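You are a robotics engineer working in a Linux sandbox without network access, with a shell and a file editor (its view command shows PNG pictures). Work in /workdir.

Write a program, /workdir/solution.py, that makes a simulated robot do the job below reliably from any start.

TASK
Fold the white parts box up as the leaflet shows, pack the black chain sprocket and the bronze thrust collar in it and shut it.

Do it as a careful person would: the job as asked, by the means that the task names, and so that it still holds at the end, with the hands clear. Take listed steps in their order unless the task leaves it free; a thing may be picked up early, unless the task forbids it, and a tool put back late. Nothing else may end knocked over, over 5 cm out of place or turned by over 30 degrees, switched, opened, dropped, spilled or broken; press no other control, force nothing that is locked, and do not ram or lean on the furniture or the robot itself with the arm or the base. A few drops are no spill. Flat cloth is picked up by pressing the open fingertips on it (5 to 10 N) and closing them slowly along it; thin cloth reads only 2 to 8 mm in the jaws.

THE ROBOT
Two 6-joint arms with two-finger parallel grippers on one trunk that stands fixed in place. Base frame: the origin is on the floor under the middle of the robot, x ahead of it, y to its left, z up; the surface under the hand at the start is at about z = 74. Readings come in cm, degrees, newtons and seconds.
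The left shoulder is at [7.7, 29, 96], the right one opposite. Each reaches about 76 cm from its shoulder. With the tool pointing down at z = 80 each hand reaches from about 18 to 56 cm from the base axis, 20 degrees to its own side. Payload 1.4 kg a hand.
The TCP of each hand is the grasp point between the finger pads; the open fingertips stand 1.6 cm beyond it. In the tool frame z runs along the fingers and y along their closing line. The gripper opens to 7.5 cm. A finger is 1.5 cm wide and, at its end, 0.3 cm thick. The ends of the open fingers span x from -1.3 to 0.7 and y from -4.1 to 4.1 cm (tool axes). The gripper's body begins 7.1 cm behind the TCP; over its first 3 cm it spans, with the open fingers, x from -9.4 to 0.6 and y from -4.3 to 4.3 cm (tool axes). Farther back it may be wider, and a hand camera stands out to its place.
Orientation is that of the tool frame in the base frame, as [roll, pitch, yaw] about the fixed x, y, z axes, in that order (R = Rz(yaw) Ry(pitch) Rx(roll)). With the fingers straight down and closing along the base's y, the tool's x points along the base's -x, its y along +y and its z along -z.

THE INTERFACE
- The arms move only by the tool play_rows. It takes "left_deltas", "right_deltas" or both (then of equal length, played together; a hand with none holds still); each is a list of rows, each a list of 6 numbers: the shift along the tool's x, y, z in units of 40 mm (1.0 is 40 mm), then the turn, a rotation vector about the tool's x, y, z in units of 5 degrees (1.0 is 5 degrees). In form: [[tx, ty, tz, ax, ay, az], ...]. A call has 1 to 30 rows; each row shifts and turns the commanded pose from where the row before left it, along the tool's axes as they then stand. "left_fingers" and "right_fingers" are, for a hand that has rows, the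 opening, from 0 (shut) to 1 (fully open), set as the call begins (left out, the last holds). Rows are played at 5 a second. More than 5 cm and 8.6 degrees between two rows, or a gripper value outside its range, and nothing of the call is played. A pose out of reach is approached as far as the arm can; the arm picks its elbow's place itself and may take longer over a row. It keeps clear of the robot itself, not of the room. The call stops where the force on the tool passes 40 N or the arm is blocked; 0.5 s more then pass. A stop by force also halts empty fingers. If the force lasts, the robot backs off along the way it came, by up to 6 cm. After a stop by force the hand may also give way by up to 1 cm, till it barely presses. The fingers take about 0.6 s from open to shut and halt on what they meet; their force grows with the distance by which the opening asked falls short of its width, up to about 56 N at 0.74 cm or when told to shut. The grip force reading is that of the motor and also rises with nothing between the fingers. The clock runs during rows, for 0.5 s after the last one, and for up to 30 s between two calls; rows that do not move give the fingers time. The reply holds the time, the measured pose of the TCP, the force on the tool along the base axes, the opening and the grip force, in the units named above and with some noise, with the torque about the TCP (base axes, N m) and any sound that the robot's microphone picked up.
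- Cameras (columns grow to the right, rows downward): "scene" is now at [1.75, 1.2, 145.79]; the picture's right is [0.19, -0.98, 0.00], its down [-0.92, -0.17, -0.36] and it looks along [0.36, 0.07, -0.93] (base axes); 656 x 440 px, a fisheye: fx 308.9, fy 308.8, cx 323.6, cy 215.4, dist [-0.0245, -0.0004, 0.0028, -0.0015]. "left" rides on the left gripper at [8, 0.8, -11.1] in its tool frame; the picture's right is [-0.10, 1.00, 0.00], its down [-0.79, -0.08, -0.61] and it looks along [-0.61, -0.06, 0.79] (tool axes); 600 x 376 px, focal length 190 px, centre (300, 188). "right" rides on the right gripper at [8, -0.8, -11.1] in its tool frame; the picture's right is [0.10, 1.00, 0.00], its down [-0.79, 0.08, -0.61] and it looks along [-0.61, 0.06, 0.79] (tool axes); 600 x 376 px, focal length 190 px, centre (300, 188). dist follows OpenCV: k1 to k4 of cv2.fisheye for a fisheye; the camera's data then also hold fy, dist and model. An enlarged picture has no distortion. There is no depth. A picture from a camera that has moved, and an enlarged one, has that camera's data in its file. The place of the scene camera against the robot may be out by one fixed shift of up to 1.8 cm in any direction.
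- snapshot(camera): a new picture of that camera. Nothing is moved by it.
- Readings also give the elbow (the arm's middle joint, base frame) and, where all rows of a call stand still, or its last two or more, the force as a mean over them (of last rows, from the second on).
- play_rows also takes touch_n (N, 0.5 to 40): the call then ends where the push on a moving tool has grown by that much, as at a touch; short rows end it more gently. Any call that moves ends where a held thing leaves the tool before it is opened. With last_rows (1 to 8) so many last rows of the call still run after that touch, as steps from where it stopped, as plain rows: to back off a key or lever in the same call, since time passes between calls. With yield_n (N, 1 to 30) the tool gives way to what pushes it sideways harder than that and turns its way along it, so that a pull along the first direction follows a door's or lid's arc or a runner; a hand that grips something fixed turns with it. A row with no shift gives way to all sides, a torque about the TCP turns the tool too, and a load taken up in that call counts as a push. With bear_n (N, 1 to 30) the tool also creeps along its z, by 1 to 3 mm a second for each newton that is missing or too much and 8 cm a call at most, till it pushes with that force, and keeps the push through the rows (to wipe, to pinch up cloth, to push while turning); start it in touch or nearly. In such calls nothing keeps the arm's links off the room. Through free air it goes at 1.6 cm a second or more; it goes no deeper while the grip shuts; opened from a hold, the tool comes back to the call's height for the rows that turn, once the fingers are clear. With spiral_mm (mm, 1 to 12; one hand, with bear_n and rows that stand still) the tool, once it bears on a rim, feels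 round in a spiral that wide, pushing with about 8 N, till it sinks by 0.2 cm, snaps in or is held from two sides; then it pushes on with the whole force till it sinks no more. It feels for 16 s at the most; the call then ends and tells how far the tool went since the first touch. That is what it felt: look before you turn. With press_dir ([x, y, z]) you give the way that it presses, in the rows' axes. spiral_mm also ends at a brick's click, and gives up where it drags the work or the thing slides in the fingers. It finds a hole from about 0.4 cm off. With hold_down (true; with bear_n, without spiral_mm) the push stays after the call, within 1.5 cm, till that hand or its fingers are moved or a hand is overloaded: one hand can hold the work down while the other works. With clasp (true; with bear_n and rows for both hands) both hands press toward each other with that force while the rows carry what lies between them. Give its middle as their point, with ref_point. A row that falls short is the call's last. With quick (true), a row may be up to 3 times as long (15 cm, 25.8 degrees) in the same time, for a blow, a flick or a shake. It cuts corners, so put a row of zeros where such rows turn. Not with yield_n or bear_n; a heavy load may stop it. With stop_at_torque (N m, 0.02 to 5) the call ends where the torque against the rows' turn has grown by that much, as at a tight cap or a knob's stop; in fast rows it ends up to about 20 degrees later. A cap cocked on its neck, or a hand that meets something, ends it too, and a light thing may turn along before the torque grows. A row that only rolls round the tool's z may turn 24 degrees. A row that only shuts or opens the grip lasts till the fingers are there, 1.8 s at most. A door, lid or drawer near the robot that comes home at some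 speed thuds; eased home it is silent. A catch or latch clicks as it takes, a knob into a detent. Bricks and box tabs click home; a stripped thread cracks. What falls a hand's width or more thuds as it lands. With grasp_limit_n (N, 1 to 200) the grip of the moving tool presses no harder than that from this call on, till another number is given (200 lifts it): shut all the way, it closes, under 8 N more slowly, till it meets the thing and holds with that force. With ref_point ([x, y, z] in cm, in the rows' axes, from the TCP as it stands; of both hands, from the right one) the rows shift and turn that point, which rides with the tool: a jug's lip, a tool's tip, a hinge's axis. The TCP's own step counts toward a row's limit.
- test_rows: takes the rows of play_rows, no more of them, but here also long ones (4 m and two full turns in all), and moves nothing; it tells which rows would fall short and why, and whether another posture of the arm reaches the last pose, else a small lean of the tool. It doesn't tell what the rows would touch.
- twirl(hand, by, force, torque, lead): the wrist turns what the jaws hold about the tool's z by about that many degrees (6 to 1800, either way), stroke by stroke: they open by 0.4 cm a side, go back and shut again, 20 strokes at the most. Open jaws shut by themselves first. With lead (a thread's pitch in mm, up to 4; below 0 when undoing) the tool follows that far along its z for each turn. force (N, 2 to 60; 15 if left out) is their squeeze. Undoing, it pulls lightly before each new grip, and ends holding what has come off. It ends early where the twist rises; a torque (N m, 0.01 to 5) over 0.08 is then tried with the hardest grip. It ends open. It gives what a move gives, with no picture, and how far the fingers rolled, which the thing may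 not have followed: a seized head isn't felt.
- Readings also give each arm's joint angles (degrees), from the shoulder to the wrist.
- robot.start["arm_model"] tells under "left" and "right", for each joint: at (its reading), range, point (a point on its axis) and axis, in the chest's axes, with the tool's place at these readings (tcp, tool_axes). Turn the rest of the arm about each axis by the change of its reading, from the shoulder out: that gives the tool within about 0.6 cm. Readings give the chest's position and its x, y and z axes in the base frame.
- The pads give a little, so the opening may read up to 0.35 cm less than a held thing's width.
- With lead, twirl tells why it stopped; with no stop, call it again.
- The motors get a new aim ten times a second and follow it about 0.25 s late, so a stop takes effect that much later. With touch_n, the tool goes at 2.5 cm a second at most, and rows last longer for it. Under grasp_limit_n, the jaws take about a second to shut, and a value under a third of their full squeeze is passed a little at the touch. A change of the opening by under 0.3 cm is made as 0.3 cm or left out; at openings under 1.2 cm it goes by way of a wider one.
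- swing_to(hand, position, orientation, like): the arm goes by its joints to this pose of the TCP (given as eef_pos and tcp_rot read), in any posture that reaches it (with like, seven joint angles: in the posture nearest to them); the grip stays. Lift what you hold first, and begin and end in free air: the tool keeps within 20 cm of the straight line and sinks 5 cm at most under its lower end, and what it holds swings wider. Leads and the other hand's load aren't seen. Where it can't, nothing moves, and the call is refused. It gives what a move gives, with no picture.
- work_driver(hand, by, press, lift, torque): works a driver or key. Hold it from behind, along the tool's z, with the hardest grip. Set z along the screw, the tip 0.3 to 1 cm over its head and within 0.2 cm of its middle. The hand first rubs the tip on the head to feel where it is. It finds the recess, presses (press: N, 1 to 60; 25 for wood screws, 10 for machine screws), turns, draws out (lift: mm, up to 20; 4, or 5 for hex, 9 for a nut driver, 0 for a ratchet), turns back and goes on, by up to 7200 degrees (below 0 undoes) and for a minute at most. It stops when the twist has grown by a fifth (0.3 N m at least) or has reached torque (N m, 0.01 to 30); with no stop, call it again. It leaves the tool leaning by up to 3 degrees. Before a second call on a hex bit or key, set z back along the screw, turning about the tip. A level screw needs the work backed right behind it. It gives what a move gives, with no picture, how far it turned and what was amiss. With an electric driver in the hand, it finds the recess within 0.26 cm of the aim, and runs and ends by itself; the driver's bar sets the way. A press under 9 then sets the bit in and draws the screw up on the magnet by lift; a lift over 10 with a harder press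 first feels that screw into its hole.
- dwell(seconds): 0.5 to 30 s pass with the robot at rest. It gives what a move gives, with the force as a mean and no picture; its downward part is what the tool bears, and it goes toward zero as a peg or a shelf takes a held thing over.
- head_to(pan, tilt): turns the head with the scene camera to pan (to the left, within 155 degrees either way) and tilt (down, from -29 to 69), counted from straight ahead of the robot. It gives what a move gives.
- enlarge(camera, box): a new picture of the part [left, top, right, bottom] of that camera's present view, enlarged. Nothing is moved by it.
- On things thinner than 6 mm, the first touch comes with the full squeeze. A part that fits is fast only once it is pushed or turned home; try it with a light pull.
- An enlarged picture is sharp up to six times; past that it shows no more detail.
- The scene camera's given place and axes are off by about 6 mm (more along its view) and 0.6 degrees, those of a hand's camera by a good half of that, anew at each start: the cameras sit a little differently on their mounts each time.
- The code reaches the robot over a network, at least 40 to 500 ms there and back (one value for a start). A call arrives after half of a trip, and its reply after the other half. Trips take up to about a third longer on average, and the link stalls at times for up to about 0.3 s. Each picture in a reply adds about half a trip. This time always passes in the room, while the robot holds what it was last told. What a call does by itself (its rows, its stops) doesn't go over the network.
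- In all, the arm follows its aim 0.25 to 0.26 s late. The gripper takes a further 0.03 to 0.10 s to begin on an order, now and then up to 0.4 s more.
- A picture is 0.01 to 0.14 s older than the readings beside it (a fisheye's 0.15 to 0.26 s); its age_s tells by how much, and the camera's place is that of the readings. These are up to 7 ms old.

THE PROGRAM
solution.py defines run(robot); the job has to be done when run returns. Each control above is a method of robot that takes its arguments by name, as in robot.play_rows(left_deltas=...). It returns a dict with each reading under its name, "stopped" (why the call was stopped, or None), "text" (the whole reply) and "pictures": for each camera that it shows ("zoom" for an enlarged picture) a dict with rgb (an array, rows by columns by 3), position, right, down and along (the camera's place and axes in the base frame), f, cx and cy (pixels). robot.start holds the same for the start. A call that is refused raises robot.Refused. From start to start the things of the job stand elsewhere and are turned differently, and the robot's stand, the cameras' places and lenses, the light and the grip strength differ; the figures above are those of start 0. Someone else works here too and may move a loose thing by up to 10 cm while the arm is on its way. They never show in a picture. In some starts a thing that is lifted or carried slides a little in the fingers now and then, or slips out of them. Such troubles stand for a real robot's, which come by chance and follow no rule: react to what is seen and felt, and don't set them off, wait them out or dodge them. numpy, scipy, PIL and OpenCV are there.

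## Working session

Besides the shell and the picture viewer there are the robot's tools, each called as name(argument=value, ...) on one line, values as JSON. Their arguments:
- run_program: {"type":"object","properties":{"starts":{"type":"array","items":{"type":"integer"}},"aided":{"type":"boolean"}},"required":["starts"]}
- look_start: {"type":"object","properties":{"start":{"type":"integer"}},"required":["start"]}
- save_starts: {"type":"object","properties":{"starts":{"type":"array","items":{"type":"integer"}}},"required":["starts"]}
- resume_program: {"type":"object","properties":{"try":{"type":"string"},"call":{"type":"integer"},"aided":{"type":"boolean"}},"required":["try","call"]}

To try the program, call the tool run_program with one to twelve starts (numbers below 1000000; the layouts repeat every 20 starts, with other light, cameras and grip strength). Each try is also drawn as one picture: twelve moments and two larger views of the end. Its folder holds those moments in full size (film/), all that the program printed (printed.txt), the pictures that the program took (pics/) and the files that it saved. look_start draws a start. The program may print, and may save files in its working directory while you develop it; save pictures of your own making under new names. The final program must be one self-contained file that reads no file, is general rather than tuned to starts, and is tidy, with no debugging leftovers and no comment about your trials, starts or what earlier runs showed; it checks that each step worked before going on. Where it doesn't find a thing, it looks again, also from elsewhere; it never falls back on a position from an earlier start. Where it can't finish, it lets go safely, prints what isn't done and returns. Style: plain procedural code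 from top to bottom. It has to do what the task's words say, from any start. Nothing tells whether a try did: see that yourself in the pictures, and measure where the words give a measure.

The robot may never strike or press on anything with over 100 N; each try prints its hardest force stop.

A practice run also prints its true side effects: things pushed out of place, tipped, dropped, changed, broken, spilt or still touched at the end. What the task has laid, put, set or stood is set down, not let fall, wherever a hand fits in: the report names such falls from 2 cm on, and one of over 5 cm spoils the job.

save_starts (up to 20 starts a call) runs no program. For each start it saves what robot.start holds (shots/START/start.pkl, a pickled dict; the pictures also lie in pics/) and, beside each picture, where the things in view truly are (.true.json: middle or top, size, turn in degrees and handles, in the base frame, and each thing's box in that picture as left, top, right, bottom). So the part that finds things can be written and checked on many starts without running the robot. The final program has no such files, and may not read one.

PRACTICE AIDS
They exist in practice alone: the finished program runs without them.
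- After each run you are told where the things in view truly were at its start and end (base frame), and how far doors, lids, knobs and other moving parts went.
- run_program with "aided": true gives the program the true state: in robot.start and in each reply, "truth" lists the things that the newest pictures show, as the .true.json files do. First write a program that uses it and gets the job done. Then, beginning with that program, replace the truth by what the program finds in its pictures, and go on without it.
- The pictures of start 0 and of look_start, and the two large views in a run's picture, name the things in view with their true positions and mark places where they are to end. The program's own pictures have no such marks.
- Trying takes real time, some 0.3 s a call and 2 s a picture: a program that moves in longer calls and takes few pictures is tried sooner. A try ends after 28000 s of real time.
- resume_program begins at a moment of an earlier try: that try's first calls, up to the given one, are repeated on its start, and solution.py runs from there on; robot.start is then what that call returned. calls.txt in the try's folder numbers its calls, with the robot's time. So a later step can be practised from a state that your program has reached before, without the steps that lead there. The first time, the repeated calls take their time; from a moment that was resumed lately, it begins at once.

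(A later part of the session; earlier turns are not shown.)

```bash
cd /workdir; cat src/k_pack.py src/l_lid.py src/m_steps.py src/n_main.py src/z_run.py
```

```text
# ---------------------------------------------------------------- handling the parts

HUB_GRIP = 0.5  # the fingertips' height for taking a part by its hub, just over its flange


def grips(arm, places):
    """The least leaning way to hold a part that suits all these places: a tool orientation for each."""
    points = np.array([[[*place, TABLE + height] for place in places] for height in (HUB_GRIP, 9)])
    back = [np.degrees(np.arctan2(*(arm.base[:2] - place)[::-1])) for place in places]
    for lean in sorted(range(-15, 46, 5), key=abs):
        for turn in (0, 20, -20, 45, -45, 70, -70):
            R = np.array([pointing(x + turn, lean, x + turn) for x in back])
            q = aims_for(arm, points, np.stack([R, R]))
            centres, radii = balls(arm, q, OPEN)
            if slack(arm, q).min() > 5 and (room_gap(centres) - radii).min() > 1.2:
                return R
    raise Failed("a part is out of reach")


def steer(arm, point, R, **options):
    """Goes to a pose and makes up for most of what the arm misses it by. Gives the point aimed at."""
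    move(arm, [(point, R)], **options)
    miss = where(arm) - point
    if norm(miss) > 0.3:
        point = point - 0.6 * miss
        move(arm, [(point, R)])
    return point


def take(arm, k, R):
    """Looks at a part from near by, takes it by its hub and lifts it a little."""
    travel(arm, *to_box(np.r_[S.parts[k], TABLE + 9], R), OPEN)
    for height in (6, 2.5):
        places = find_discs(picture(arm.hand), *(S.parts[k][:, None] + np.arange(-9, 9, 0.2)))
        places = [place for place in places if norm(place - S.parts[k]) < 4]
        if not places:
            raise Failed("a part isn't where it was")
        S.parts[k] = places[0]
        point, turn = to_box(np.r_[places[0], TABLE + height], R)
        move(arm, [(point, turn)], speed=6)
    point = steer(arm, point - [0, 0, 1.55], turn, speed=4)
    move(arm, [(point, turn)], opening=0, rows=4, grasp_limit_n=15)
    if arm.opening > 3.5:  # a fingertip has met the flange
        move(arm, [(point + [0, 0, 0.5], turn)], opening=arm.opening + 0.8, rows=3)
        move(arm, [(point + [0, 0, 0.5], turn)], opening=0, rows=4, grasp_limit_n=15)
    move(arm, [(point, turn)], opening=max(arm.opening + 0.7, 3.6), rows=2)
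    move(arm, [(point - [0, 0, 0.5], turn)], speed=2, force=[0, 0, -3], rows=3)
    move(arm, [(point - [0, 0, 0.5], turn)], opening=0, rows=4, grasp_limit_n=50)
    arm.loaded = True
    convey(arm, [(point + [0, 0, 1], turn)], speed=4, force=[0, 0, 0])


def convey(arm, poses, **options):
    """Moves the part in the fingers. It may shift in them, but not leave them."""
    for pose in poses:
        try:
            move(arm, [pose], **options)
        except Failed as trouble:
            if "left the tool" not in str(trouble) or arm.opening < 2:
                raise
            move(arm, [pose], **options)
        if arm.opening < 2:
            raise Failed("the part isn't in the fingers")


def set_down(arm, point, R):
    """Lowers the part in the fingers until it bears on what lies at this point, and lets go."""
    convey(arm, [(point + [0, 0, 2], R)], speed=6)
    point = steer(arm, point + [0, 0, 1.6], R) - [0, 0, 1.6 - HUB_GRIP]
    convey(arm, [(point, R)], speed=1.5, force=[0, 0, -4], rows=6)
    move(arm, [(point, R)], force=[0, 0, 0], opening=arm.opening + 1.2, rows=3)
    arm.loaded = False
    move(arm, [(point + [0, 0, 8.5], R)])


def put_aside():
    """Moves the parts to the right, off the blank's way and within easy reach."""
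    arm, rim = S.arms["right"], blank_rims(S.x[None, POSE])[0, :, :2]
    xs, ys = np.arange(S.table_edge + 6, 52), np.arange(max(S.table_end + 6, -33), -10)
    spots = np.stack(np.meshgrid(xs, ys), -1).reshape(-1, 2)
    spots = spots[(abs(norm(spots - arm.base[:2]) - 34) < 11) & (room_gap(np.insert(spots, 2, TABLE, 1)) > 9)
                  & (norm(spots[:, None] - rim).min(1) > 6)]
    for k in np.argsort([place[1] for place in S.parts]):
        place, free = S.parts[k], spots[norm(spots - S.parts[k - 1]) > 9]
        worth = norm(free - [33, 10]) - 0.15 * norm(free - place)
        upright = grips(arm, [place])[0, 2, 2] < -0.999
        if len(free) and not (upright and norm(place - [33, 10]) > worth.max() - 3):
            spot = free[worth.argmax()]
            start, end = grips(arm, [place, spot])
            take(arm, k, start)
            convey(arm, [to_box(np.r_[S.parts[k], TABLE + 2.7], start), to_box(np.r_[spot, TABLE + 2.7], end)], speed=12)
            set_down(arm, *to_box(np.r_[spot, TABLE], end))
            S.parts[k] = spot


def ways_to_pack():
    """The two parts side by side on the floor, set in with the fingers closing across the box."""
    ways = []
    for R in map(pointing, (90, 270)):
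        spots = [np.array([u, 0, 2 * HALF_CARD]) + ahead * R[:, 0] for u, ahead in ((-2.9, 0.3), (2.9, 2.4))]
        poses = [(spot + [0, 0, up], R) for spot in spots for up in (HUB_GRIP, 9)]
        ways.append(SimpleNamespace(arm=S.arms["right"], spots=spots, R=R, ready=(np.array([0, 0, 10]), R),
                                    poses=[(S.arms["right"], poses, 4.5)]))
    return ways


def parts_inside(arm):
    """Where, in the box frame, this hand's camera sees parts on the box's floor."""
    places = find_discs(picture(arm.hand), *(S.x[:2, None] + np.arange(-10, 10, 0.2)), 0.45)
    places = [to_box(np.r_[place, TABLE], DOWN)[0] for place in places]
    return [place for place in places if abs(place).max() < 6]


def pack(ways):
    """Sets the parts into the box, one by one, until both are seen in it."""
    for _ in range(4):
        way = arrive(ways)
        arm, inside = way.arm, parts_inside(way.arm)
        if len(inside) >= 2:
            S.parts = []
            return
        if len(S.parts) != 2 - len(inside):
            find_parts(2 - len(inside))
        if not S.parts:
            raise Failed("a part isn't found")
        spot = max(way.spots, key=lambda spot: sum(norm(spot - place) for place in inside))
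        R = grips(arm, S.parts[:1])[0]
        take(arm, 0, R)
        convey(arm, [to_box(np.r_[S.parts[0], TABLE + 7.8], R), (spot + [0, 0, 7.5], way.R)], speed=14, turn_speed=40)
        set_down(arm, spot, way.R)
        del S.parts[0]
    raise Failed("the parts aren't seen in the box")


# ---------------------------------------------------------------- shutting the lid

LIFTED = (54, 2, 70)  # the angles of the back wall, the lid and its flap as the lid is held up
PUSH_AT = 7.6  # how far from its hinge the lid is pushed
LID_PATH = ((40, 10, -55), (60, 26, -52), (75, 37, -46), (92, 47, -40), (92, 53, -38))  # back, lid, tool's lean


def lid_slope():
    """The lid's angle to the table: 0 where it lies open, 180 where it is shut."""
    return angle("back") + angle("lid")


def lid_end():
    return on_panel("lid", [0, 27.49, 0], {})[0]


def tilted(way, point, lean):
    """A pose of the hand at the lid, which also leans towards the robot to spare its wrist."""
    return point + 1.2 * pointing(way.heading)[:, 0], leaning(way, lean) @ spin(1, -0.2 - 0.007 * abs(lean))


def by_flap(way, back, lid, flap, radius=2.6):
    """The pose with the fingers along the lid's flap."""
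    point = on_panel("flap", [0, 27.49 + radius, 0], {"back": back, "lid": lid, "flap": flap})[0]
    return tilted(way, point, back + lid + flap - 90)


def under_lid(way, end, depth):
    """The pose with the shut fingers that far in under the lid's end."""
    lean = LID_PATH[0][2]
    point, inward = end + 1.8 * slope(way, lean), slope(way, lean - 90)
    return tilted(way, point + inward * min(depth, (point[2] - 1.1) / -inward[2]), lean)


def on_lid(way, back, lid, lean):
    """The pose with the shut fingertips on the lid's outer face."""
    point = on_panel("lid", [0, 13.14 + PUSH_AT, -HALF_CARD - 0.15], {"back": back, "lid": lid})[0]
    return tilted(way, point, lean)


def ways_to_shut():
    ways = []
    for arm, heading, turn in product(S.arms.values(), (0, 180), (0, 20)):
        way = SimpleNamespace(arm=arm, name="lid", heading=heading, out=np.array([0, 1.0, 0]))
        way.front = partial(at_front, 90 - turn * np.cos(np.radians(heading)), u=1.2 * np.cos(np.radians(heading)))
        way.ready = tilted(way, [0, 20, 16], 0)
        poses = [way.ready, by_flap(way, 0, 0, 56), by_flap(way, *LIFTED)]
        poses += [under_lid(way, np.array([0, 26, height]), depth) for height, depth in ((14, -2), (7, -2), (7, 6))]
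        poses += [on_lid(way, *state) for state in LID_PATH[::2]] + [on_lid(way, 90, 76, -38), on_lid(way, 90, 90, -25)]
        holder = [way.front(-8, 9)] + [way.front()] * 8 + [way.front(-6.5, 7), way.front(-12, 9)]
        way.poses = [(arm, poses, 2), (other(arm), holder, 0)]
        ways.append(way)
    return ways


def lift_lid(way):
    """Lifts the lid by its flap until it stays well clear of the table."""
    arm = way.arm
    for _ in range(3):
        if lid_end()[2] > 4.2 or lid_slope() > 30:
            return
        start = np.array([angle(name) for name in ("back", "lid", "flap")])
        rest = np.array([24, 0, start[2]])
        S.doubt, S.safe_height = {"back": (0, 39), "lid": (0, 15)}, 16
        move(arm, [by_flap(way, *start, radius) for radius in (7, 2.6)], opening=4)
        move(arm, [by_flap(way, *start)], opening=0, rows=4, grasp_limit_n=30)
        move(arm, [by_flap(way, *x) for x in np.linspace(start, LIFTED, 8)], speed=10)
        move(arm, [by_flap(way, *LIFTED)], rows=HOLD_ROWS)
        move(arm, [by_flap(way, *x) for x in np.linspace(LIFTED, rest, 4)], speed=10)
        move(arm, [by_flap(way, *rest)], opening=4, rows=2)
        move(arm, [by_flap(way, *rest, 7), way.ready])
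        expect("back", rest[0])
        look(arm)
    raise Failed("the lid won't stay up")


def lower_lid(way, degrees, **options):
    """Turns the lid on to this angle by the spot that the fingertips are on."""
    hinge = on_panel("lid", [0, 13.14, 0], {})[0]
    spoke, (point, R) = where(way.arm) - hinge, to_box(*pose_at(way.arm, way.arm.aim))
    move(way.arm, [(point + spin(0, np.radians(degrees - angle("lid"))) @ spoke - spoke, R)], speed=2, **options)
    S.x[SLOT["lid"]] = np.radians(degrees)


def watch_lid(way, low, high):
    """Looks at the lid, at an angle in this range, with the other hand's camera. Gives its slope."""
    loosen(POSE, [0.6, 0.6, 0.02])
    if not see(picture(other(way.arm).hand), {"lid": (low, high)}):
        raise Failed("the lid isn't seen")
    return lid_slope()


def at_flap(way, degrees):
    """The pose with the other hand's fingertips on the outer face of the flap at this angle."""
    point = on_panel("flap", [0, 27.49 + 3.5, -HALF_CARD], {"flap": degrees})[0]
    return way.front(point[1] - 0.6, point[2] + np.interp(degrees, [60, 100], [0.5, -0.3]))


def swing_lid(way):
    """Pushes the back wall up and the lid over, until its flap hangs over the front wall."""
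    arm, holder = way.arm, other(way.arm)
    if lid_slope() < 60:
        point, R = under_lid(way, lid_end(), -2)
        move(arm, [(np.r_[point[:2], 16], R), (point, R), under_lid(way, lid_end(), 6)], opening=0)
    S.doubt, S.safe_height = {"back": (18, 90), "lid": (0, 96)}, 20
    for state in LID_PATH:
        move(arm, [on_lid(way, *state)], speed=6, opening=0)
    S.x[[SLOT["back"], SLOT["lid"], SLOT["ear", -1, 1], SLOT["ear", 1, 1]]] = np.radians([90, state[1], 90, 90])
    move(holder, [way.front(-7.1, 6.9)], force=[0, 0, 0], rows=2)
    move(holder, [way.front(-12, 8), way.front(-12.5, 10.5)])
    for _ in range(4):
        if watch_lid(way, 36, 81) > 153:
            return
        lower_lid(way, 68, rows=4)
    raise Failed("the lid doesn't come down")


def tuck_flap(way):
    """Pushes the flap in past the front wall, and the lid down until the flap is behind that."""
    holder = other(way.arm)
    move(holder, [at_flap(way, x) for x in arc(angle("flap") - 25, 88, 10)], speed=3)
    point, R = at_flap(way, 107)
    move(holder, [(point + at_flap(way, 88)[0] - where(holder), R)], speed=2)
    lower_lid(way, 76, force=[0, 0, -2])
    move(holder, [way.front(-10, 8)], speed=6)
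    S.x[SLOT["flap"]] = np.pi / 2
    if watch_lid(way, 57, 96) < 163:
        raise Failed("the flap hasn't gone in")


def press_home(way):
    """Presses the lid down flush with the walls or, if it won't stay so, as far as it goes."""
    lower_lid(way, 90)
    point, R = to_box(*pose_at(way.arm, way.arm.aim))
    for press in (2, 10):
        move(way.arm, [(point, R)], speed=2, force=[0, 0, -press], rows=HOLD_ROWS + 6)
        move(way.arm, [(point + [0, 0, 2.4], R)], speed=2, force=[0, 0, 0], rows=10)
        if watch_lid(way, 69, 96) > 176.5:
            break
    move(way.arm, [(point + [0, 2, 8], R)], rows=12)
    if watch_lid(way, 39, 96) < 174:
        raise Failed("the lid doesn't stay shut")
    S.doubt, S.safe_height = {}, 11


def shut_lid(ways):
    """Shuts the box; the other hand holds it down at first and then tucks the flap in."""
    way = arrive(ways)
    if lid_slope() > 174:
        return
    holder = other(way.arm)
    travel(holder, *way.front(-8, 9), 0, alone=False)
    touch_down(holder, way.front(), 12)
    loosen(POSE, [0.3, 0.3, 0.02])
    look(way.arm)
    lift_lid(way)
    swing_lid(way)
    flap = S.x[SLOT["flap"]]
    try:
        tuck_flap(way)
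        press_home(way)
    except Failed:
        S.x[SLOT["flap"]] = flap
        raise


# ---------------------------------------------------------------- the job

def list_steps():
    """Each step's name, its function, the ways to do it and the angles for its flap."""
    far = 1 if np.cos(S.x[2]) > 0 else -1
    steps = [("creasing the inner wall", fold_flap, ways_to_fold("inner", low_only=True), 15)]
    steps += [("raising a side wall", fold_flap, ways_to_fold(("side", s)), 74) for s in (far, -far)]
    steps += [("turning an ear in", fold_ear, ways_to_turn(("ear", s, t), on_blank(*hold)))
              for t, hold in ((-1, (20, 10)), (1, (-10.5, -30))) for s in (-far, far)]
    steps += [("rolling the front wall", roll_front, ways_to_roll())]
    steps += [("folding a wing", fold_flap, ways_to_fold(("wing", s)), 89) for s in (far, -far)]
    # The flap is left springy: by pressing on the front wall it keeps the lid shut.
    steps += [("folding the lid's flap", fold_flap, ways_to_fold("flap"), 50, 108)]
    steps += [("checking the back ears", mend_ears, [])]
    return steps + [("packing the parts", pack, ways_to_pack()), ("shutting the lid", shut_lid, ways_to_shut())]


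def let_go():
    """Eases both hands off whatever they touch and parks them."""
    for arm in sorted(S.arms.values(), key=lambda arm: arm.force[2], reverse=True):
        if arm.loaded and arm.opening > 2:
            point, R = pose_at(arm, arm.aim)
            with suppress(Failed):
                move(arm, [to_box(np.r_[point[:2], TABLE + HUB_GRIP], R)], touch_n=8)
        arm.loaded, (point, R) = False, pose_at(arm, arm.aim)
        if point[2] < TABLE + S.safe_height - 0.5:
            with suppress(Failed):
                move(arm, [to_box(point, R)], opening=arm.opening + 2.5, force=[0, 0, 0], rows=3)
                move(arm, [to_box(point - R[:, 2] * min(4, TABLE + S.safe_height - point[2]), R)])
            with suppress(Failed):
                rise(arm, S.safe_height + 1)
        with suppress(Failed):
            park(arm)
        swing(arm, parked(arm, 0))


def attempt(step, *arguments):
    """Does a step; where it goes wrong, lets go, finds everything anew and tries again."""
    for tries_left in reversed(range(6)):
        try:
            return step(*arguments)
        except Failed as trouble:
            if not tries_left:
                raise
            print(f"{trouble}; trying again")
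            let_go()
            with suppress(Failed):
                find_box(12, 30)
            find_parts(len(S.parts))


def run(robot):
    to_do = ["folding the box", "packing the parts", "shutting the lid"]
    try:
        get_ready(robot)
        for arm in S.arms.values():
            attempt(calibrate, arm)
        attempt(put_aside)
        steps = list_steps()
        for k, (_, step, *arguments) in enumerate(steps):
            to_do = [name for name, *_ in steps[k:]]
            S.next_steps = [ways for _, _, ways, *_ in steps[k + 1:] if ways]
            attempt(step, *arguments)
        print("The box is folded, packed and shut.")
    except (Failed, robot.Refused) as trouble:
        print(f"Stopped, because {trouble}. Not done: {', '.join(to_do)}.")
    with suppress(Failed, robot.Refused):
        let_go()
```

```bash
cd /workdir; cat src/h_two.py; cat dev/dbg0.py dev/dbg1.py; cat tmp/e_prise.py tmp/run_all.py tmp/run_from.py tmp/p.sh tmp/g.sh tr.sh
```

```text
# ---------------------------------------------------------------- folding with one hand while the other holds the blank

def on_panel(name, point, angles):
    """A point of the flat blank and its panel's axes, in the box frame, with creases at these angles."""
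    x = np.r_[0, 0, 0, S.x[3:]]
    for crease, degrees in angles.items():
        x[SLOT[crease]] = np.radians(degrees)
    turn, shift = (frames[NAMES.index(name)] for frames in panel_frames(x)[:2])
    return turn @ point + shift - [0, 0, TABLE], turn


def on_blank(v, lean):
    """Poses that press on the flat blank at v, leaning towards +v."""
    return [(np.array([0, v, 2 * HALF_CARD]) + 2 * pointing(x)[:, 0], pointing(x, lean, 90)) for x in (0, 180)]


def at_front(heading, v=-6.9, height=6.1, u=0):
    """The pose that presses on the rolled wall, with the backs of the fingers nearly level."""
    return np.array([u, v, height]), pointing(heading, 38, heading + 180)


def over(pose):
    """The pose drawn back along the fingers until they clear the walls."""
    point, R = pose
    return point - R[:, 2] * (8 - point[2]) / -R[2, 2], R


def hold_blank(way):
    holder = other(way.arm)
    travel(holder, *over(way.hold), 0, alone=False)
    touch_down(holder, way.hold, 12)


def release_blank(way):
    move(other(way.arm), [(way.hold[0] + [0, 0, 0.5], way.hold[1])], force=[0, 0, 0], rows=2)
    move(other(way.arm), [over(way.hold)])
    park(other(way.arm))


EAR_START = 32  # closing the open fingers at this angle takes a straight ear along
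EAR_END = 147
EAR_LEAST = {-1: 78, 1: 81}  # front and back; a back ear that stands out farther jams the back wall


def on_ear(work, degrees, up=0):
    """The pose with the fingers astride the ear's top edge."""
    _, s, t = work.name
    point, turn = on_panel(work.name, [s * (11.3 + up), t * 11.1, 0], {work.name: degrees, ("side", s): 82 + up})
    x, z = np.array([0, work.facing, 0]), np.array([-s, 0, 0])
    return point, turn @ np.c_[x, np.cross(z, x), z]


def ways_to_turn(ear, holds):
    """Each way to turn an ear while the other hand takes one of these holds."""
    ways = []
    for arm, facing, hold in product(S.arms.values(), (-1, 1), holds):
        way = SimpleNamespace(arm=arm, name=ear, facing=facing, hold=hold)
        held, free = [on_ear(way, x) for x in (EAR_START, 90, EAR_END)], [on_ear(way, x, 6) for x in (EAR_START, 90)]
        way.poses, way.ready = [(arm, held + free, 3.5), (other(arm), [hold] * 3 + [over(hold)] * 2, 0)], free[0]
        ways.append(way)
    return ways


def fold_ear(ways):
    """Turns an ear in by its top edge and overbends it until it stays nearly square to its wall."""
    name, rest = ways[0].name, KEPT * EAR_END
    for _ in range(4):
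        way = arrive(ways)
        arm = way.arm
        if angle(name) > EAR_LEAST[name[2]]:
            return
        start = max(angle(name), EAR_START)
        S.doubt = {name: (0, 115)}
        hold_blank(way)
        move(arm, [on_ear(way, start, up) for up in (6, 3, 0)], opening=OPEN if start < 60 else 4)
        move(arm, [on_ear(way, start)], opening=0, rows=4, grasp_limit_n=20)
        move(arm, [on_ear(way, x) for x in arc(start, EAR_END, 7.5)], turn_speed=40, rows=(EAR_END - start) // 7.5 + 27)
        move(arm, [on_ear(way, x) for x in arc(EAR_END, rest, 7.5)], turn_speed=40)
        move(arm, [on_ear(way, rest)], opening=3.5, rows=2)
        move(arm, [on_ear(way, rest, 6)])
        release_blank(way)
        expect(name, rest)
    raise Failed(f"the {name} won't stay in")


def mend_ears(_):
    """Turns the back ears in again where they have opened."""
    for ear in (("ear", s, 1) for s in (-1, 1)):
        if angle(ear) < EAR_LEAST[1]:
            fold_ear(ways_to_turn(ear, [at_front(x) for x in (70, 90, 110)]))


# The roll (the sum of the angles of the wall top's two creases), the tool's lean, its opening and its push.
ROLL_PATH = ((45, -40, 5, 0), (70, -40, 5.6, 1.5), (95, -35, 6, 3), (115, -28, 5.8, 4), (130, -20, 5.2, 5),
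             (140, -14, 4.6, 5), (150, -8, 3.6, 5))
PLATE = np.array([-8, 0, -6])  # where the gripper's base meets a wall that stands between the fingers


def rocked(way, lean, roll):
    """The tool across the front wall, tipped along it so that its base comes to lie over the wall's top."""
    return leaning(way, lean) @ spin(1, np.radians(np.interp(roll, [45, 140], [0, 24])))


def behind(way, front, roll, lean=-40, opening=0):
    """The pose with the inner fingertip behind the inner wall, or under its end while that is low."""
    lead = np.interp(roll, [0, 18, 45, 100], [0, 9, 9, 0])
    edge = on_panel("inner", [way.side * np.interp(front, [0, 70], [0, 5.6]), -19.2, -HALF_CARD],
                    {"front": front, "top": roll / 2 - lead, "inner": roll / 2 + lead})[0]
    downward = -slope(way, max(front + roll, 103 + lean))
    point = edge + downward * min(2, (edge[2] - 0.4) / max(-downward[2], 0.01))
    return point + slope(way, lean) * (opening / 2 + 0.25 * (front + roll < 140)), rocked(way, lean, roll)


def astride(way, up=0):
    """The pose with the fingers astride the rolled wall and the gripper's base on its top."""
    return np.array([5.6 * way.side, -7.33, 2.3 + up]), rocked(way, 0, 180)


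def on_ears(height):
    """The pose with the backs of the fingers across both back ears."""
    return at_front(270, 5.6, height)


def ways_to_roll():
    ways = []
    for arm, side in product(S.arms.values(), (-1, 1)):
        way = SimpleNamespace(arm=arm, heading=90 - 90 * side, out=np.array([0, -1.0, 0]), side=side)
        way.ready = np.array([0, -15, 10]), leaning(way, -15)
        poses = [way.ready, behind(way, 0, 18), behind(way, 45, 30), astride(way), astride(way, 6.5)]
        poses += [behind(way, 90, *state[:3]) for state in ROLL_PATH[::2]]
        way.poses = [(arm, poses, 3.5), (other(arm), [on_ears(9.5)] + [on_ears(5.4)] * (len(poses) - 1), 6)]
        ways.append(way)
    return ways


def hold_sides(holder):
    """Presses on both back ears and draws them together, which stands the side walls upright."""
    travel(holder, *on_ears(9.5), OPEN, alone=False)
    look(holder)
    touch_down(holder, on_ears(6.3), 6)
    for opening, height in ((6.7, 6), (5.9, 5.7), (5.2, 5.4)):
        move(holder, [on_ears(height)], opening=opening, force=[0, 0, -12], rows=4)


def raise_front(way):
    """Gets the inner fingertip behind the inner wall and lifts the front wall by it."""
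    arm, front, roll = way.arm, angle("front"), angle("top") + angle("inner")
    opening = 6 * (front > 35)
    point, R = behind(way, front, roll, opening=opening)
    move(arm, [(point + [0, -4, 5], R)], opening=opening, rows=6)
    move(arm, [(point + [0, -2.5, 0.3], R), (point, R)], speed=6)
    states = [(x, roll + (x - front) / 5) for x in arc(front, 70, 12)]
    move(arm, [behind(way, *state, opening=opening) for state in states], speed=5)
    for wider in (2.5, 5) * (not opening):
        move(arm, [behind(way, *states[-1], opening=wider)], opening=wider)


def snap_tabs(way):
    """Bears on the wall's top and pinches the wall again and again till the tabs drop in. Tells whether they did."""
    arm, (point, R) = way.arm, astride(way)
    top, S.heard = (point + R @ (PLATE - TIP), R), ""
    move(arm, [astride(way, 0.3)], opening=0, rows=8, force=[0, 0, -3], grasp_limit_n=15)
    for push, squeeze in ((15, 20), (22, 20), (22, 30), (26, 20), (26, 45), (29, 30), (29, 45)):
        for opening in (0, 1.5):
            move(arm, [top], PLATE, 1, rows=5, force=[0, 0, -push], opening=opening, grasp_limit_n=squeeze)
        if "click" in S.heard:
            break
    move(arm, [top], PLATE, rows=3, force=[0, 0, 0])
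    return "click" in S.heard


def roll_front(ways):
    """Raises the front wall and rolls the inner wall down over the ears until its tabs click."""
    way = arrive(ways)
    arm, holder = way.arm, other(way.arm)
    path = [state for state in ROLL_PATH if state[0] > angle("top") + angle("inner")]
    hold_sides(holder)
    S.doubt = {"front": (0, 92), "inner": (0, 130)}
    raise_front(way)
    for roll, lean, opening, push in path:
        move(arm, [behind(way, 90, roll, lean, opening)], speed=3, rows=3, force=[0, 0, -push], opening=opening)
    home = snap_tabs(way)
    move(arm, [astride(way)], opening=3, rows=3)
    for roll, lean, opening, _ in ROLL_PATH[:1:-1] * (not home):
        move(arm, [behind(way, 90, roll, lean, opening)], opening=opening)
    move(arm, [astride(way, 7)])
    move(holder, [on_ears(5.6)], force=[0, 0, 0], rows=2)
    move(holder, [on_ears(9.5)])
    park(holder)
    if not home:
        expect("front", 52)
        S.x[[SLOT["top"], SLOT["inner"]]] = np.radians([35, 72])
        raise Failed("the tabs haven't clicked")
    for name in (("side", -1), ("side", 1), ("ear", -1, -1), ("ear", 1, -1)):
        S.x[SLOT[name]] = np.pi / 2
    S.x[[SLOT["top"], SLOT["inner"]]] = np.radians([80, 100])
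    S.doubt = {("ear", s, 1): (60, 100) for s in (-1, 1)}
    expect("front", 90)
import pickle, time, json
np.set_printoptions(precision=2, suppress=True, linewidth=200)
def overlay(view,x,good=None,k=2):
    e=edges_in_view(view,x); im=cv2.resize(view.rgb[:,:,::-1],None,fx=k,fy=k,interpolation=cv2.INTER_CUBIC)
    for i in np.where(e.seen)[0]:
        cv2.circle(im,tuple(((e.pixels[i]+0.5)*k*4-2).round().astype(int).tolist()),5,(0,200,0) if good is None or good[i] else (0,0,255),-1,shift=2)
    return im
import sys, base64, zlib
LOG=[]; CALLS=[0]
class Counting:
    def __init__(s,r): s.r=r; s.Refused=r.Refused; s.start=r.start
    def __getattr__(s,n):
        def f(**k):
            CALLS[0]+=1; r=getattr(s.r,n)(**k)
            if 'truth' in r: S.truth={t['name']:t for t in r['truth']}
            return r
        return f
_read=read
def read(reply):
    for l in reply['text'].split('\n'):
        if not l.startswith(('left_','right_','chest','head','time_s','left joints','right joints','stops so far')): trace('  >>',l[:200])
    S.time=reply['time_s']; S.grip={h:reply[h+'_gripper_force'] for h in HANDS}
    if 'out of reach' in reply['text']: trace('SHORT ROW')
    return _read(reply)
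TN={'front':'front wall','top':'wall top','inner':'inner wall','back':'back wall','lid':'lid','flap':'lid flap'}
for s,a in ((-1,'left'),(1,'right')):
    TN['side',s]=a+' side'; TN['wing',s]=a+' lid wing'; TN['ear',s,-1]=a+' front ear'; TN['ear',s,1]=a+' back ear'
def short(n): return n if isinstance(n,str) else n[0][0]+''.join('-+'[k>0] for k in n[1:])
def true_x():
    x=S.x.copy(); T=getattr(S,'truth',{}); b=T.get('white parts box')
    for n,t in TN.items():
        if 'white parts box '+t in T: x[SLOT[n]]=np.radians(T['white parts box '+t]['now'])
    if b: x[:3]=b['centre'][0],b['centre'][1],np.radians(b['yaw'])
    else:
        _,_,ax,pv=panel_frames(np.r_[0,0,0,x[3:]])
        for n in ('back','front','lid','inner','flap'):
            t=T.get('white parts box '+TN[n])
            if t:
                k=NAMES.index(n); x[2]=np.arctan2(t['axis'][1],t['axis'][0])-np.arctan2(ax[k][1],ax[k][0]); x[:2]=t['pivot'][:2]-(spin(2,x[2])@pv[k])[:2]; break
    if x[SLOT['front']]<0.8 and 'white parts box wall top' in T and 'white parts box inner wall' in T: x[SLOT['inner']]+=x[SLOT['top']]; x[SLOT['top']]=0
    x[2]=S.x[2]+(x[2]-S.x[2]+np.pi)%(2*np.pi)-np.pi
    return x
def state():
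    T=getattr(S,'truth',{}); b=T.get('white parts box')
    return ' '.join(f"{short(n)}={T['white parts box '+t]['now']:.0f}" for n,t in TN.items() if 'white parts box '+t in T and abs(T['white parts box '+t]['now'])>1.5)+(f" B{b['centre']},{b['yaw']:.0f},{b['tilt']}" if b else '')
TRACE=open('trace.txt','w')
def trace(*a): print(*a,file=TRACE,flush=True)
def say(tag,out=False):
    trace('==',f'{S.time:.0f} #{CALLS[0]}',tag,state())
    if out: print(f'{S.time:.0f} #{CALLS[0]}',tag,state())
def savelog(): pickle.dump((S.arms,LOG,S.table_edge),open('log.pkl','wb'))
_play=play
def play(arm,aims,**k):
    try: r=None; _play(arm,aims,**k); r=True
    except Failed as e: r=False; err=e
    f=sys._getframe(1)
    while f.f_code.co_name in('move','glide','<listcomp>'): f=f.f_back
    at=k.get('at',TIP); aim=(pose_at(arm,arm.aim,at)[0]-[S.x[0],S.x[1],TABLE])@spin(2,S.x[2])
    trace(f'#{CALLS[0]} {f.f_code.co_name}:{f.f_lineno-f.f_code.co_firstlineno}',arm.hand[0],aim.round(1),'d',(where(arm,at)-aim).round(1),'F',(arm.felt@spin(2,S.x[2])).round(),f'op {arm.opening:.2f} g {S.grip[arm.hand]:.0f}','' if r else 'STOP',state())
    if not r: raise err
_see=see
def see(view,creases,roughly=False):
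    x0,c0=S.x.copy(),S.cov.copy(); t=time.time(); ok=_see(view,creases,roughly); xt=true_x(); d=S.x-xt; LOG.append((view,x0.copy(),c0.copy(),creases,xt,roughly))
    wrong={short(n):round(float(np.degrees(d[SLOT[n]])),1) for n in NAMES[1:] if abs(d[SLOT[n]])>0.035}
    msg=f"  look {len(LOG)-1} #{CALLS[0]} {view.name[0]} ok={ok} {S.good.sum() if ok else 0}/{S.share if ok else 0:.2f} dpose {d[:2].round(1)} {np.degrees(d[2]):.1f} {wrong} {time.time()-t:.1f}s "+state(); trace(msg)
    if AIDED and (not ok and S.cov[0,0]>2.2 or ok and  (norm(d[:2])>3 or abs(d[2])>0.08 or abs(np.delete(d,[SLOT['top'],SLOT['inner']])[3:15]).max()>0.15)):
        trace('VISION RESET'); S.x,S.cov=x0,c0; S.x[:17]=xt[:17]; S.x[:2]+=getattr(S,'off',0); S.x[PLAY]=0; forget(POSE,[.3,.3,.02]); forget(CREASES,.02); forget(PLAY,0.003)
        S.x,S.cov,_,S.good=fit(view,S.x,S.x,S.cov,(8,5,3,2)); S.share=0; return True
    if ok: S.off=d[:2]
    return ok
AIDED=True; RETRY=False; SCENE_TAGS=(); SCENES=[]
def keep_scene():
    v=overview(10,62); SCENES.append((v,S.x.copy(),S.cov.copy(),true_x(),list(S.parts),S.table_edge,S.table_end,S.leaflet)); pickle.dump((S.arms,SCENES),open('scenes.pkl','wb'))
_print=print
def print(*a,**k):
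    _print(*a,**k)
    if 'file' not in k: _print('PRINT',f'#{CALLS[0]}',*a,file=TRACE,flush=True)
def wrap(name):
    f=globals()[name]
    def g(*a,**k):
        r=f(*a,**k); say(name+' '+' '.join(short(x.name) + ' '+x.arm.hand[0] if hasattr(x,'name') and hasattr(x,'arm') else str(np.round(x,1)) for x in a if hasattr(x,'name') or isinstance(x,(int,float,np.ndarray)))); return r
    globals()[name]=g
for n in 'drag carry pick_up prise bend press_over fold_ear roll_front let_go pack lift_lid swing_lid tuck_flap press_home shut_lid'.split():
    if n in globals(): wrap(n)
def zoom(cen=(0,0,3),size=110):
    if not hasattr(S,'scene'): S.scene=make_view('scene',S.robot.snapshot(camera='scene')['pictures']['scene'])
    q=project(S.scene,S.scene.p,S.scene.R,to_room(cen,np.eye(3))[0])
    S.robot.enlarge(camera='scene',box=[int(q[0]-size/2),int(q[1]-size/2),int(q[0]+size/2),int(q[1]+size/2)])
def checkpoint(tag):
    keep={k:v for k,v in vars(S).items() if k not in('robot','scene','seen','way','heard','next_steps')}
    pickle.dump((keep,CALLS[0]),open(f'ck_{tag}.pkl','wb')); say('CHECKPOINT '+tag); savelog()
def restore(robot,blob):
    keep,CALLS[0]=pickle.loads(zlib.decompress(base64.b64decode(blob))); vars(S).update(keep); S.robot=Counting(robot); S.way=None; S.heard=''; S.next_steps=[]; read(robot.start)
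    for a in S.arms.values(): a.loaded=False
    S.parts=[getattr(p,'place',p) for p in S.parts if not getattr(p,'packed',False)]
def begin(robot):
    global T0; T0=time.time()
    try:
        get_ready(Counting(robot))
        for arm in S.arms.values(): attempt(calibrate,arm)
        P=[S.truth[k]['centre'][:2] for k in ('black chain sprocket','bronze thrust collar') if k in getattr(S,'truth',{})]
        trace('room',S.table_edge,S.table_end,S.leaflet.foot,S.leaflet.half_width,S.leaflet.axes[:,0],S.parts,P)
        for h in HANDS: trace("mount",S.x[MOUNT[h]][6:9],np.degrees(S.x[MOUNT[h]][9:]),np.degrees(S.x[MOUNT[h]][:6]))
        attempt(put_aside); trace('parts',S.parts); checkpoint('0')
    finally: savelog()
def resync(robot, blob, call):
    restore(robot, blob); CALLS[0] = call; S.next_steps=[]
    read(robot.start)
    for arm in S.arms.values():
        p, R = forward(arm, arm.q)[2:]
        swing(arm, inverse(arm, p + [0, 0, 1], R))
    S.robot.snapshot(camera='scene'); read(S.robot.dwell(seconds=0.5)); S.x[:17] = true_x()[:17]
def do_steps(first=0,last=99):
    steps=list_steps()
    try:
        for k,(_,do,ways,*goal) in enumerate(steps):
            if first<=k<last:
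                S.next_steps=[step[2] for step in steps[k+1:] if step[2]]
                if RETRY: attempt(do,ways,*goal)
                else: do(ways,*goal)
                S.next_steps=[]
                if k+1 in SCENE_TAGS: keep_scene()
                checkpoint(str(k+1))
    finally: savelog()

def finish(body):
    try: body()
    except Failed as e: print('FAILED',e)
    with suppress(Failed): let_go(); keep_scene()
    say('end',True); print('real',round(time.time()-T0))
T0=time.time()
def run(robot):
    global AIDED; AIDED=False
    restore(robot,pick(robot))
    for k in (1,2):
        with suppress(Failed): fold_flap(list_steps()[k][2],17)
    say('end',True)
def run(robot):
    global RETRY, SCENE_TAGS
    RETRY=True; SCENE_TAGS=(3,7,8,11,13)
    finish(lambda:(begin(robot),do_steps(0,99)))
def run(robot):
    def body():
        restore(robot,pick(robot)); do_steps(FIRST)
    finish(body)
./tr.sh $1 $2 0 900 | sed 's/inner=[0-9]*//; s/B\[.*//; s/M \(-*...\).*/M \1/' | grep -v 'travel\|rise:5\|taken\|PRINT' | sed ':a;N;$!ba;s/\n lean/ lean/g' | sed "s,side .* M,M," | cut -c1-150
#!/bin/bash
./tr.sh $1 $2 $3 $4 330 | sed 's/front=[0-9]* //; s/ s[-+]=[0-9]*//g; s/ e[-+][-+]=[0-9]*//g; s/ w[-+]=[0-9]*//g; s/top=[0-9]* inner=[0-9]* //' | cut -c1-${5:-190}
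#!/bin/bash
# tr.sh RUN START FROM TO  : trace lines between call numbers
awk -v a=$3 -v b=$4 '{ if (match($0,/#[0-9]+/)) n=substr($0,RSTART+1,RLENGTH-1)+0; if (n>=a && n<=b) print }' runs/$(printf %03d $1)_start$2/trace.txt | sed 's/  */ /g; s/\[ /[/g; s/ \]/]/g; s/\. / /g; s/\.\]/]/g' | cut -c1-${5:-170}
```

```bash
cd /workdir; export OMP_NUM_THREADS=1; ls runs | tail -8; bash tmp/p.sh 74 1 | head -70; echo; bash tmp/p.sh 73 1 | head -50
```

```text
067_start1
068_start1
069_start1
070_start1
071_start1
072_start1
073_start1
074_start1
 look 0 #87 l ok=True 125/0.94 dpose [-0.7 1.2] 1.4 {} 0.1s  
#88 pin:2 l [9.9 0 1] d [-0 0.2 0.3] F [-0 -0 2] op 7.50 g 0  
#89 pin:3 l [9.9 0 -0.3] d [-0.3 0.2 0.4] F [-3 1 8] op 7.49 g 0  
#90 pin:4 l [9.9 0 0] d [-0.5 0.3 -0.1] F [-2 -2 18] op 7.48 g 0  
#91 pick_up:6 l [9.6 0 0.1] d [0.5 0.3 -0.4] F [5 -1 20] op 5.11 g 7  
#92 pick_up:10 l [9.8 0 0.5] d [0.1 0.4 -0.3] F [5 -1 19] op 5.10 g 7  s+=8 
 >> stopped in row 15 (left hand): the arm was blocked (hand on something outside); the commanded pose is now the measured one
#93 pick_up:10 l [8.9 0 1.8] d [-0.1 0.3 0.4] F [-1 1 5] op 5.05 g 5  s+=44 
#94 pick_up:12 l [8.9 0 1.8] d [-0.6 0.4 -0.4] F [-4 4 24] op 5.03 g 4  s+=45 
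#95 unpin:1 l [9.9 0 2.5] d [0.1 0.3 0.1] F [-2 -0 4] op 7.46 g 0  s+=17 
#96 unpin:2 l [10.5 0 5.3] d [-0.7 -0.2 -1.3] F [-4 -0 1] op 7.50 g 0  s+=18 
== 181 #96 pick_up s+ l 0  s+=18 
 look 1 #100 l ok=True 121/0.99 dpose [-0.8 1.1] 1.6 {} 0.4s  s+=18 
 look 2 #102 l ok=True 106/0.99 dpose [-0.8 1.1] 1.6 {} 0.1s  s+=18 
#103 pin:2 l [-10 0 0.9] d [-0.5 0.2 -0.2] F [0 2 3] op 7.50 g 0  s+=18 
#104 pin:3 l [-10 0 -0.4] d [-0.7 0.2 0.4] F [-8 6 31] op 7.44 g 0  s+=18 
#105 pin:4 l [-10 0 -0.1] d [-0.8 0.3 0.2] F [-3 1 16] op 7.48 g 0  s+=18 
 >> stopped in row 2 (left hand): the force on the tool passed its limit at 40 N (the readings are from after the stop); the commanded pose is now the
#106 pick_up:6 l [-10.9 0.4 0.2] d [0 0 0] F [-2 3 8] op 5.96 g 0 STOP  s+=18 
== 195 #106 end  s+=18 

 look 0 #87 l ok=True 129/0.97 dpose [-0.7 1.2] 1.3 {} 0.1s  
#88 pin:2 l [9.9 0 1] d [0 0.2 0.3] F [-0 -0 2] op 7.50 g 0  
#89 pin:3 l [9.9 0 -0.3] d [-0.3 0.2 0.5] F [-4 1 8] op 7.48 g 0  
#90 pin:4 l [9.9 0 -0] d [-0.4 0.3 0.1] F [-1 -1 13] op 7.48 g 0  
#91 prise:7 l [10 0 0.1] d [0.6 0.3 -0.1] F [-5 -1 12] op 4.98 g 0  
#92 prise:9 l [10 0 0.5] d [0.2 0.4 -0.3] F [6 -0 16] op 4.94 g 0  
#93 prise:12 l [10.6 0 0.2] d [0.8 0.3 0] F [-4 -0 4] op 7.49 g 0  
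#94 prise:13 l [10.5 0 5.3] d [-0.2 0.5 -0.4] F [6 -0 -2] op 7.50 g 0  
 look 1 #97 l ok=True 121/0.99 dpose [-0.6 1.2] 1.1 {} 0.4s  
#98 pin:2 l [-10 0 0.9] d [-0.2 0.2 -0.3] F [-0 2 4] op 7.50 g 0  
#99 pin:3 l [-10 0 -0.4] d [-0.3 0.3 0.5] F [-6 4 27] op 7.45 g 0  
#100 pin:4 l [-10 0 -0.1] d [-0.5 0.4 0.2] F [-3 0 15] op 7.49 g 0  
#101 prise:7 l [-10 0 0] d [-1.2 0.4 0.2] F [-3 0 17] op 5.20 g 11  
#102 prise:9 l [-10 0 0.5] d [-1 0.4 0.1] F [-4 1 25] op 5.18 g 11  s-=10 
#103 prise:9 l [-9.9 0 0.9] d [-0.9 0.4 0.2] F [-5 0 21] op 5.18 g 16  s-=20 
#104 prise:9 l [-9.6 0 1.4] d [-0.9 0.4 0.1] F [-5 0 18] op 5.16 g 15  s-=32 
#105 prise:9 l [-9.1 0 1.9] d [-0.9 0.3 0.1] F [-7 -1 16] op 5.14 g 13  s-=48 
#106 prise:11 l [-9.1 0 1.9] d [-0.9 0.3 0.2] F [-4 1 14] op 5.08 g 10  s-=49 
#107 prise:12 l [-9.9 0 2.5] d [-1.2 0.4 0.3] F [3 1 3] op 7.43 g 0  s-=24 
#108 prise:13 l [-10.5 0 5.3] d [-0.2 0.2 -0.1] F [4 1 -1] op 7.46 g 0  s-=24 
== 198 #108 end  s-=24 
```

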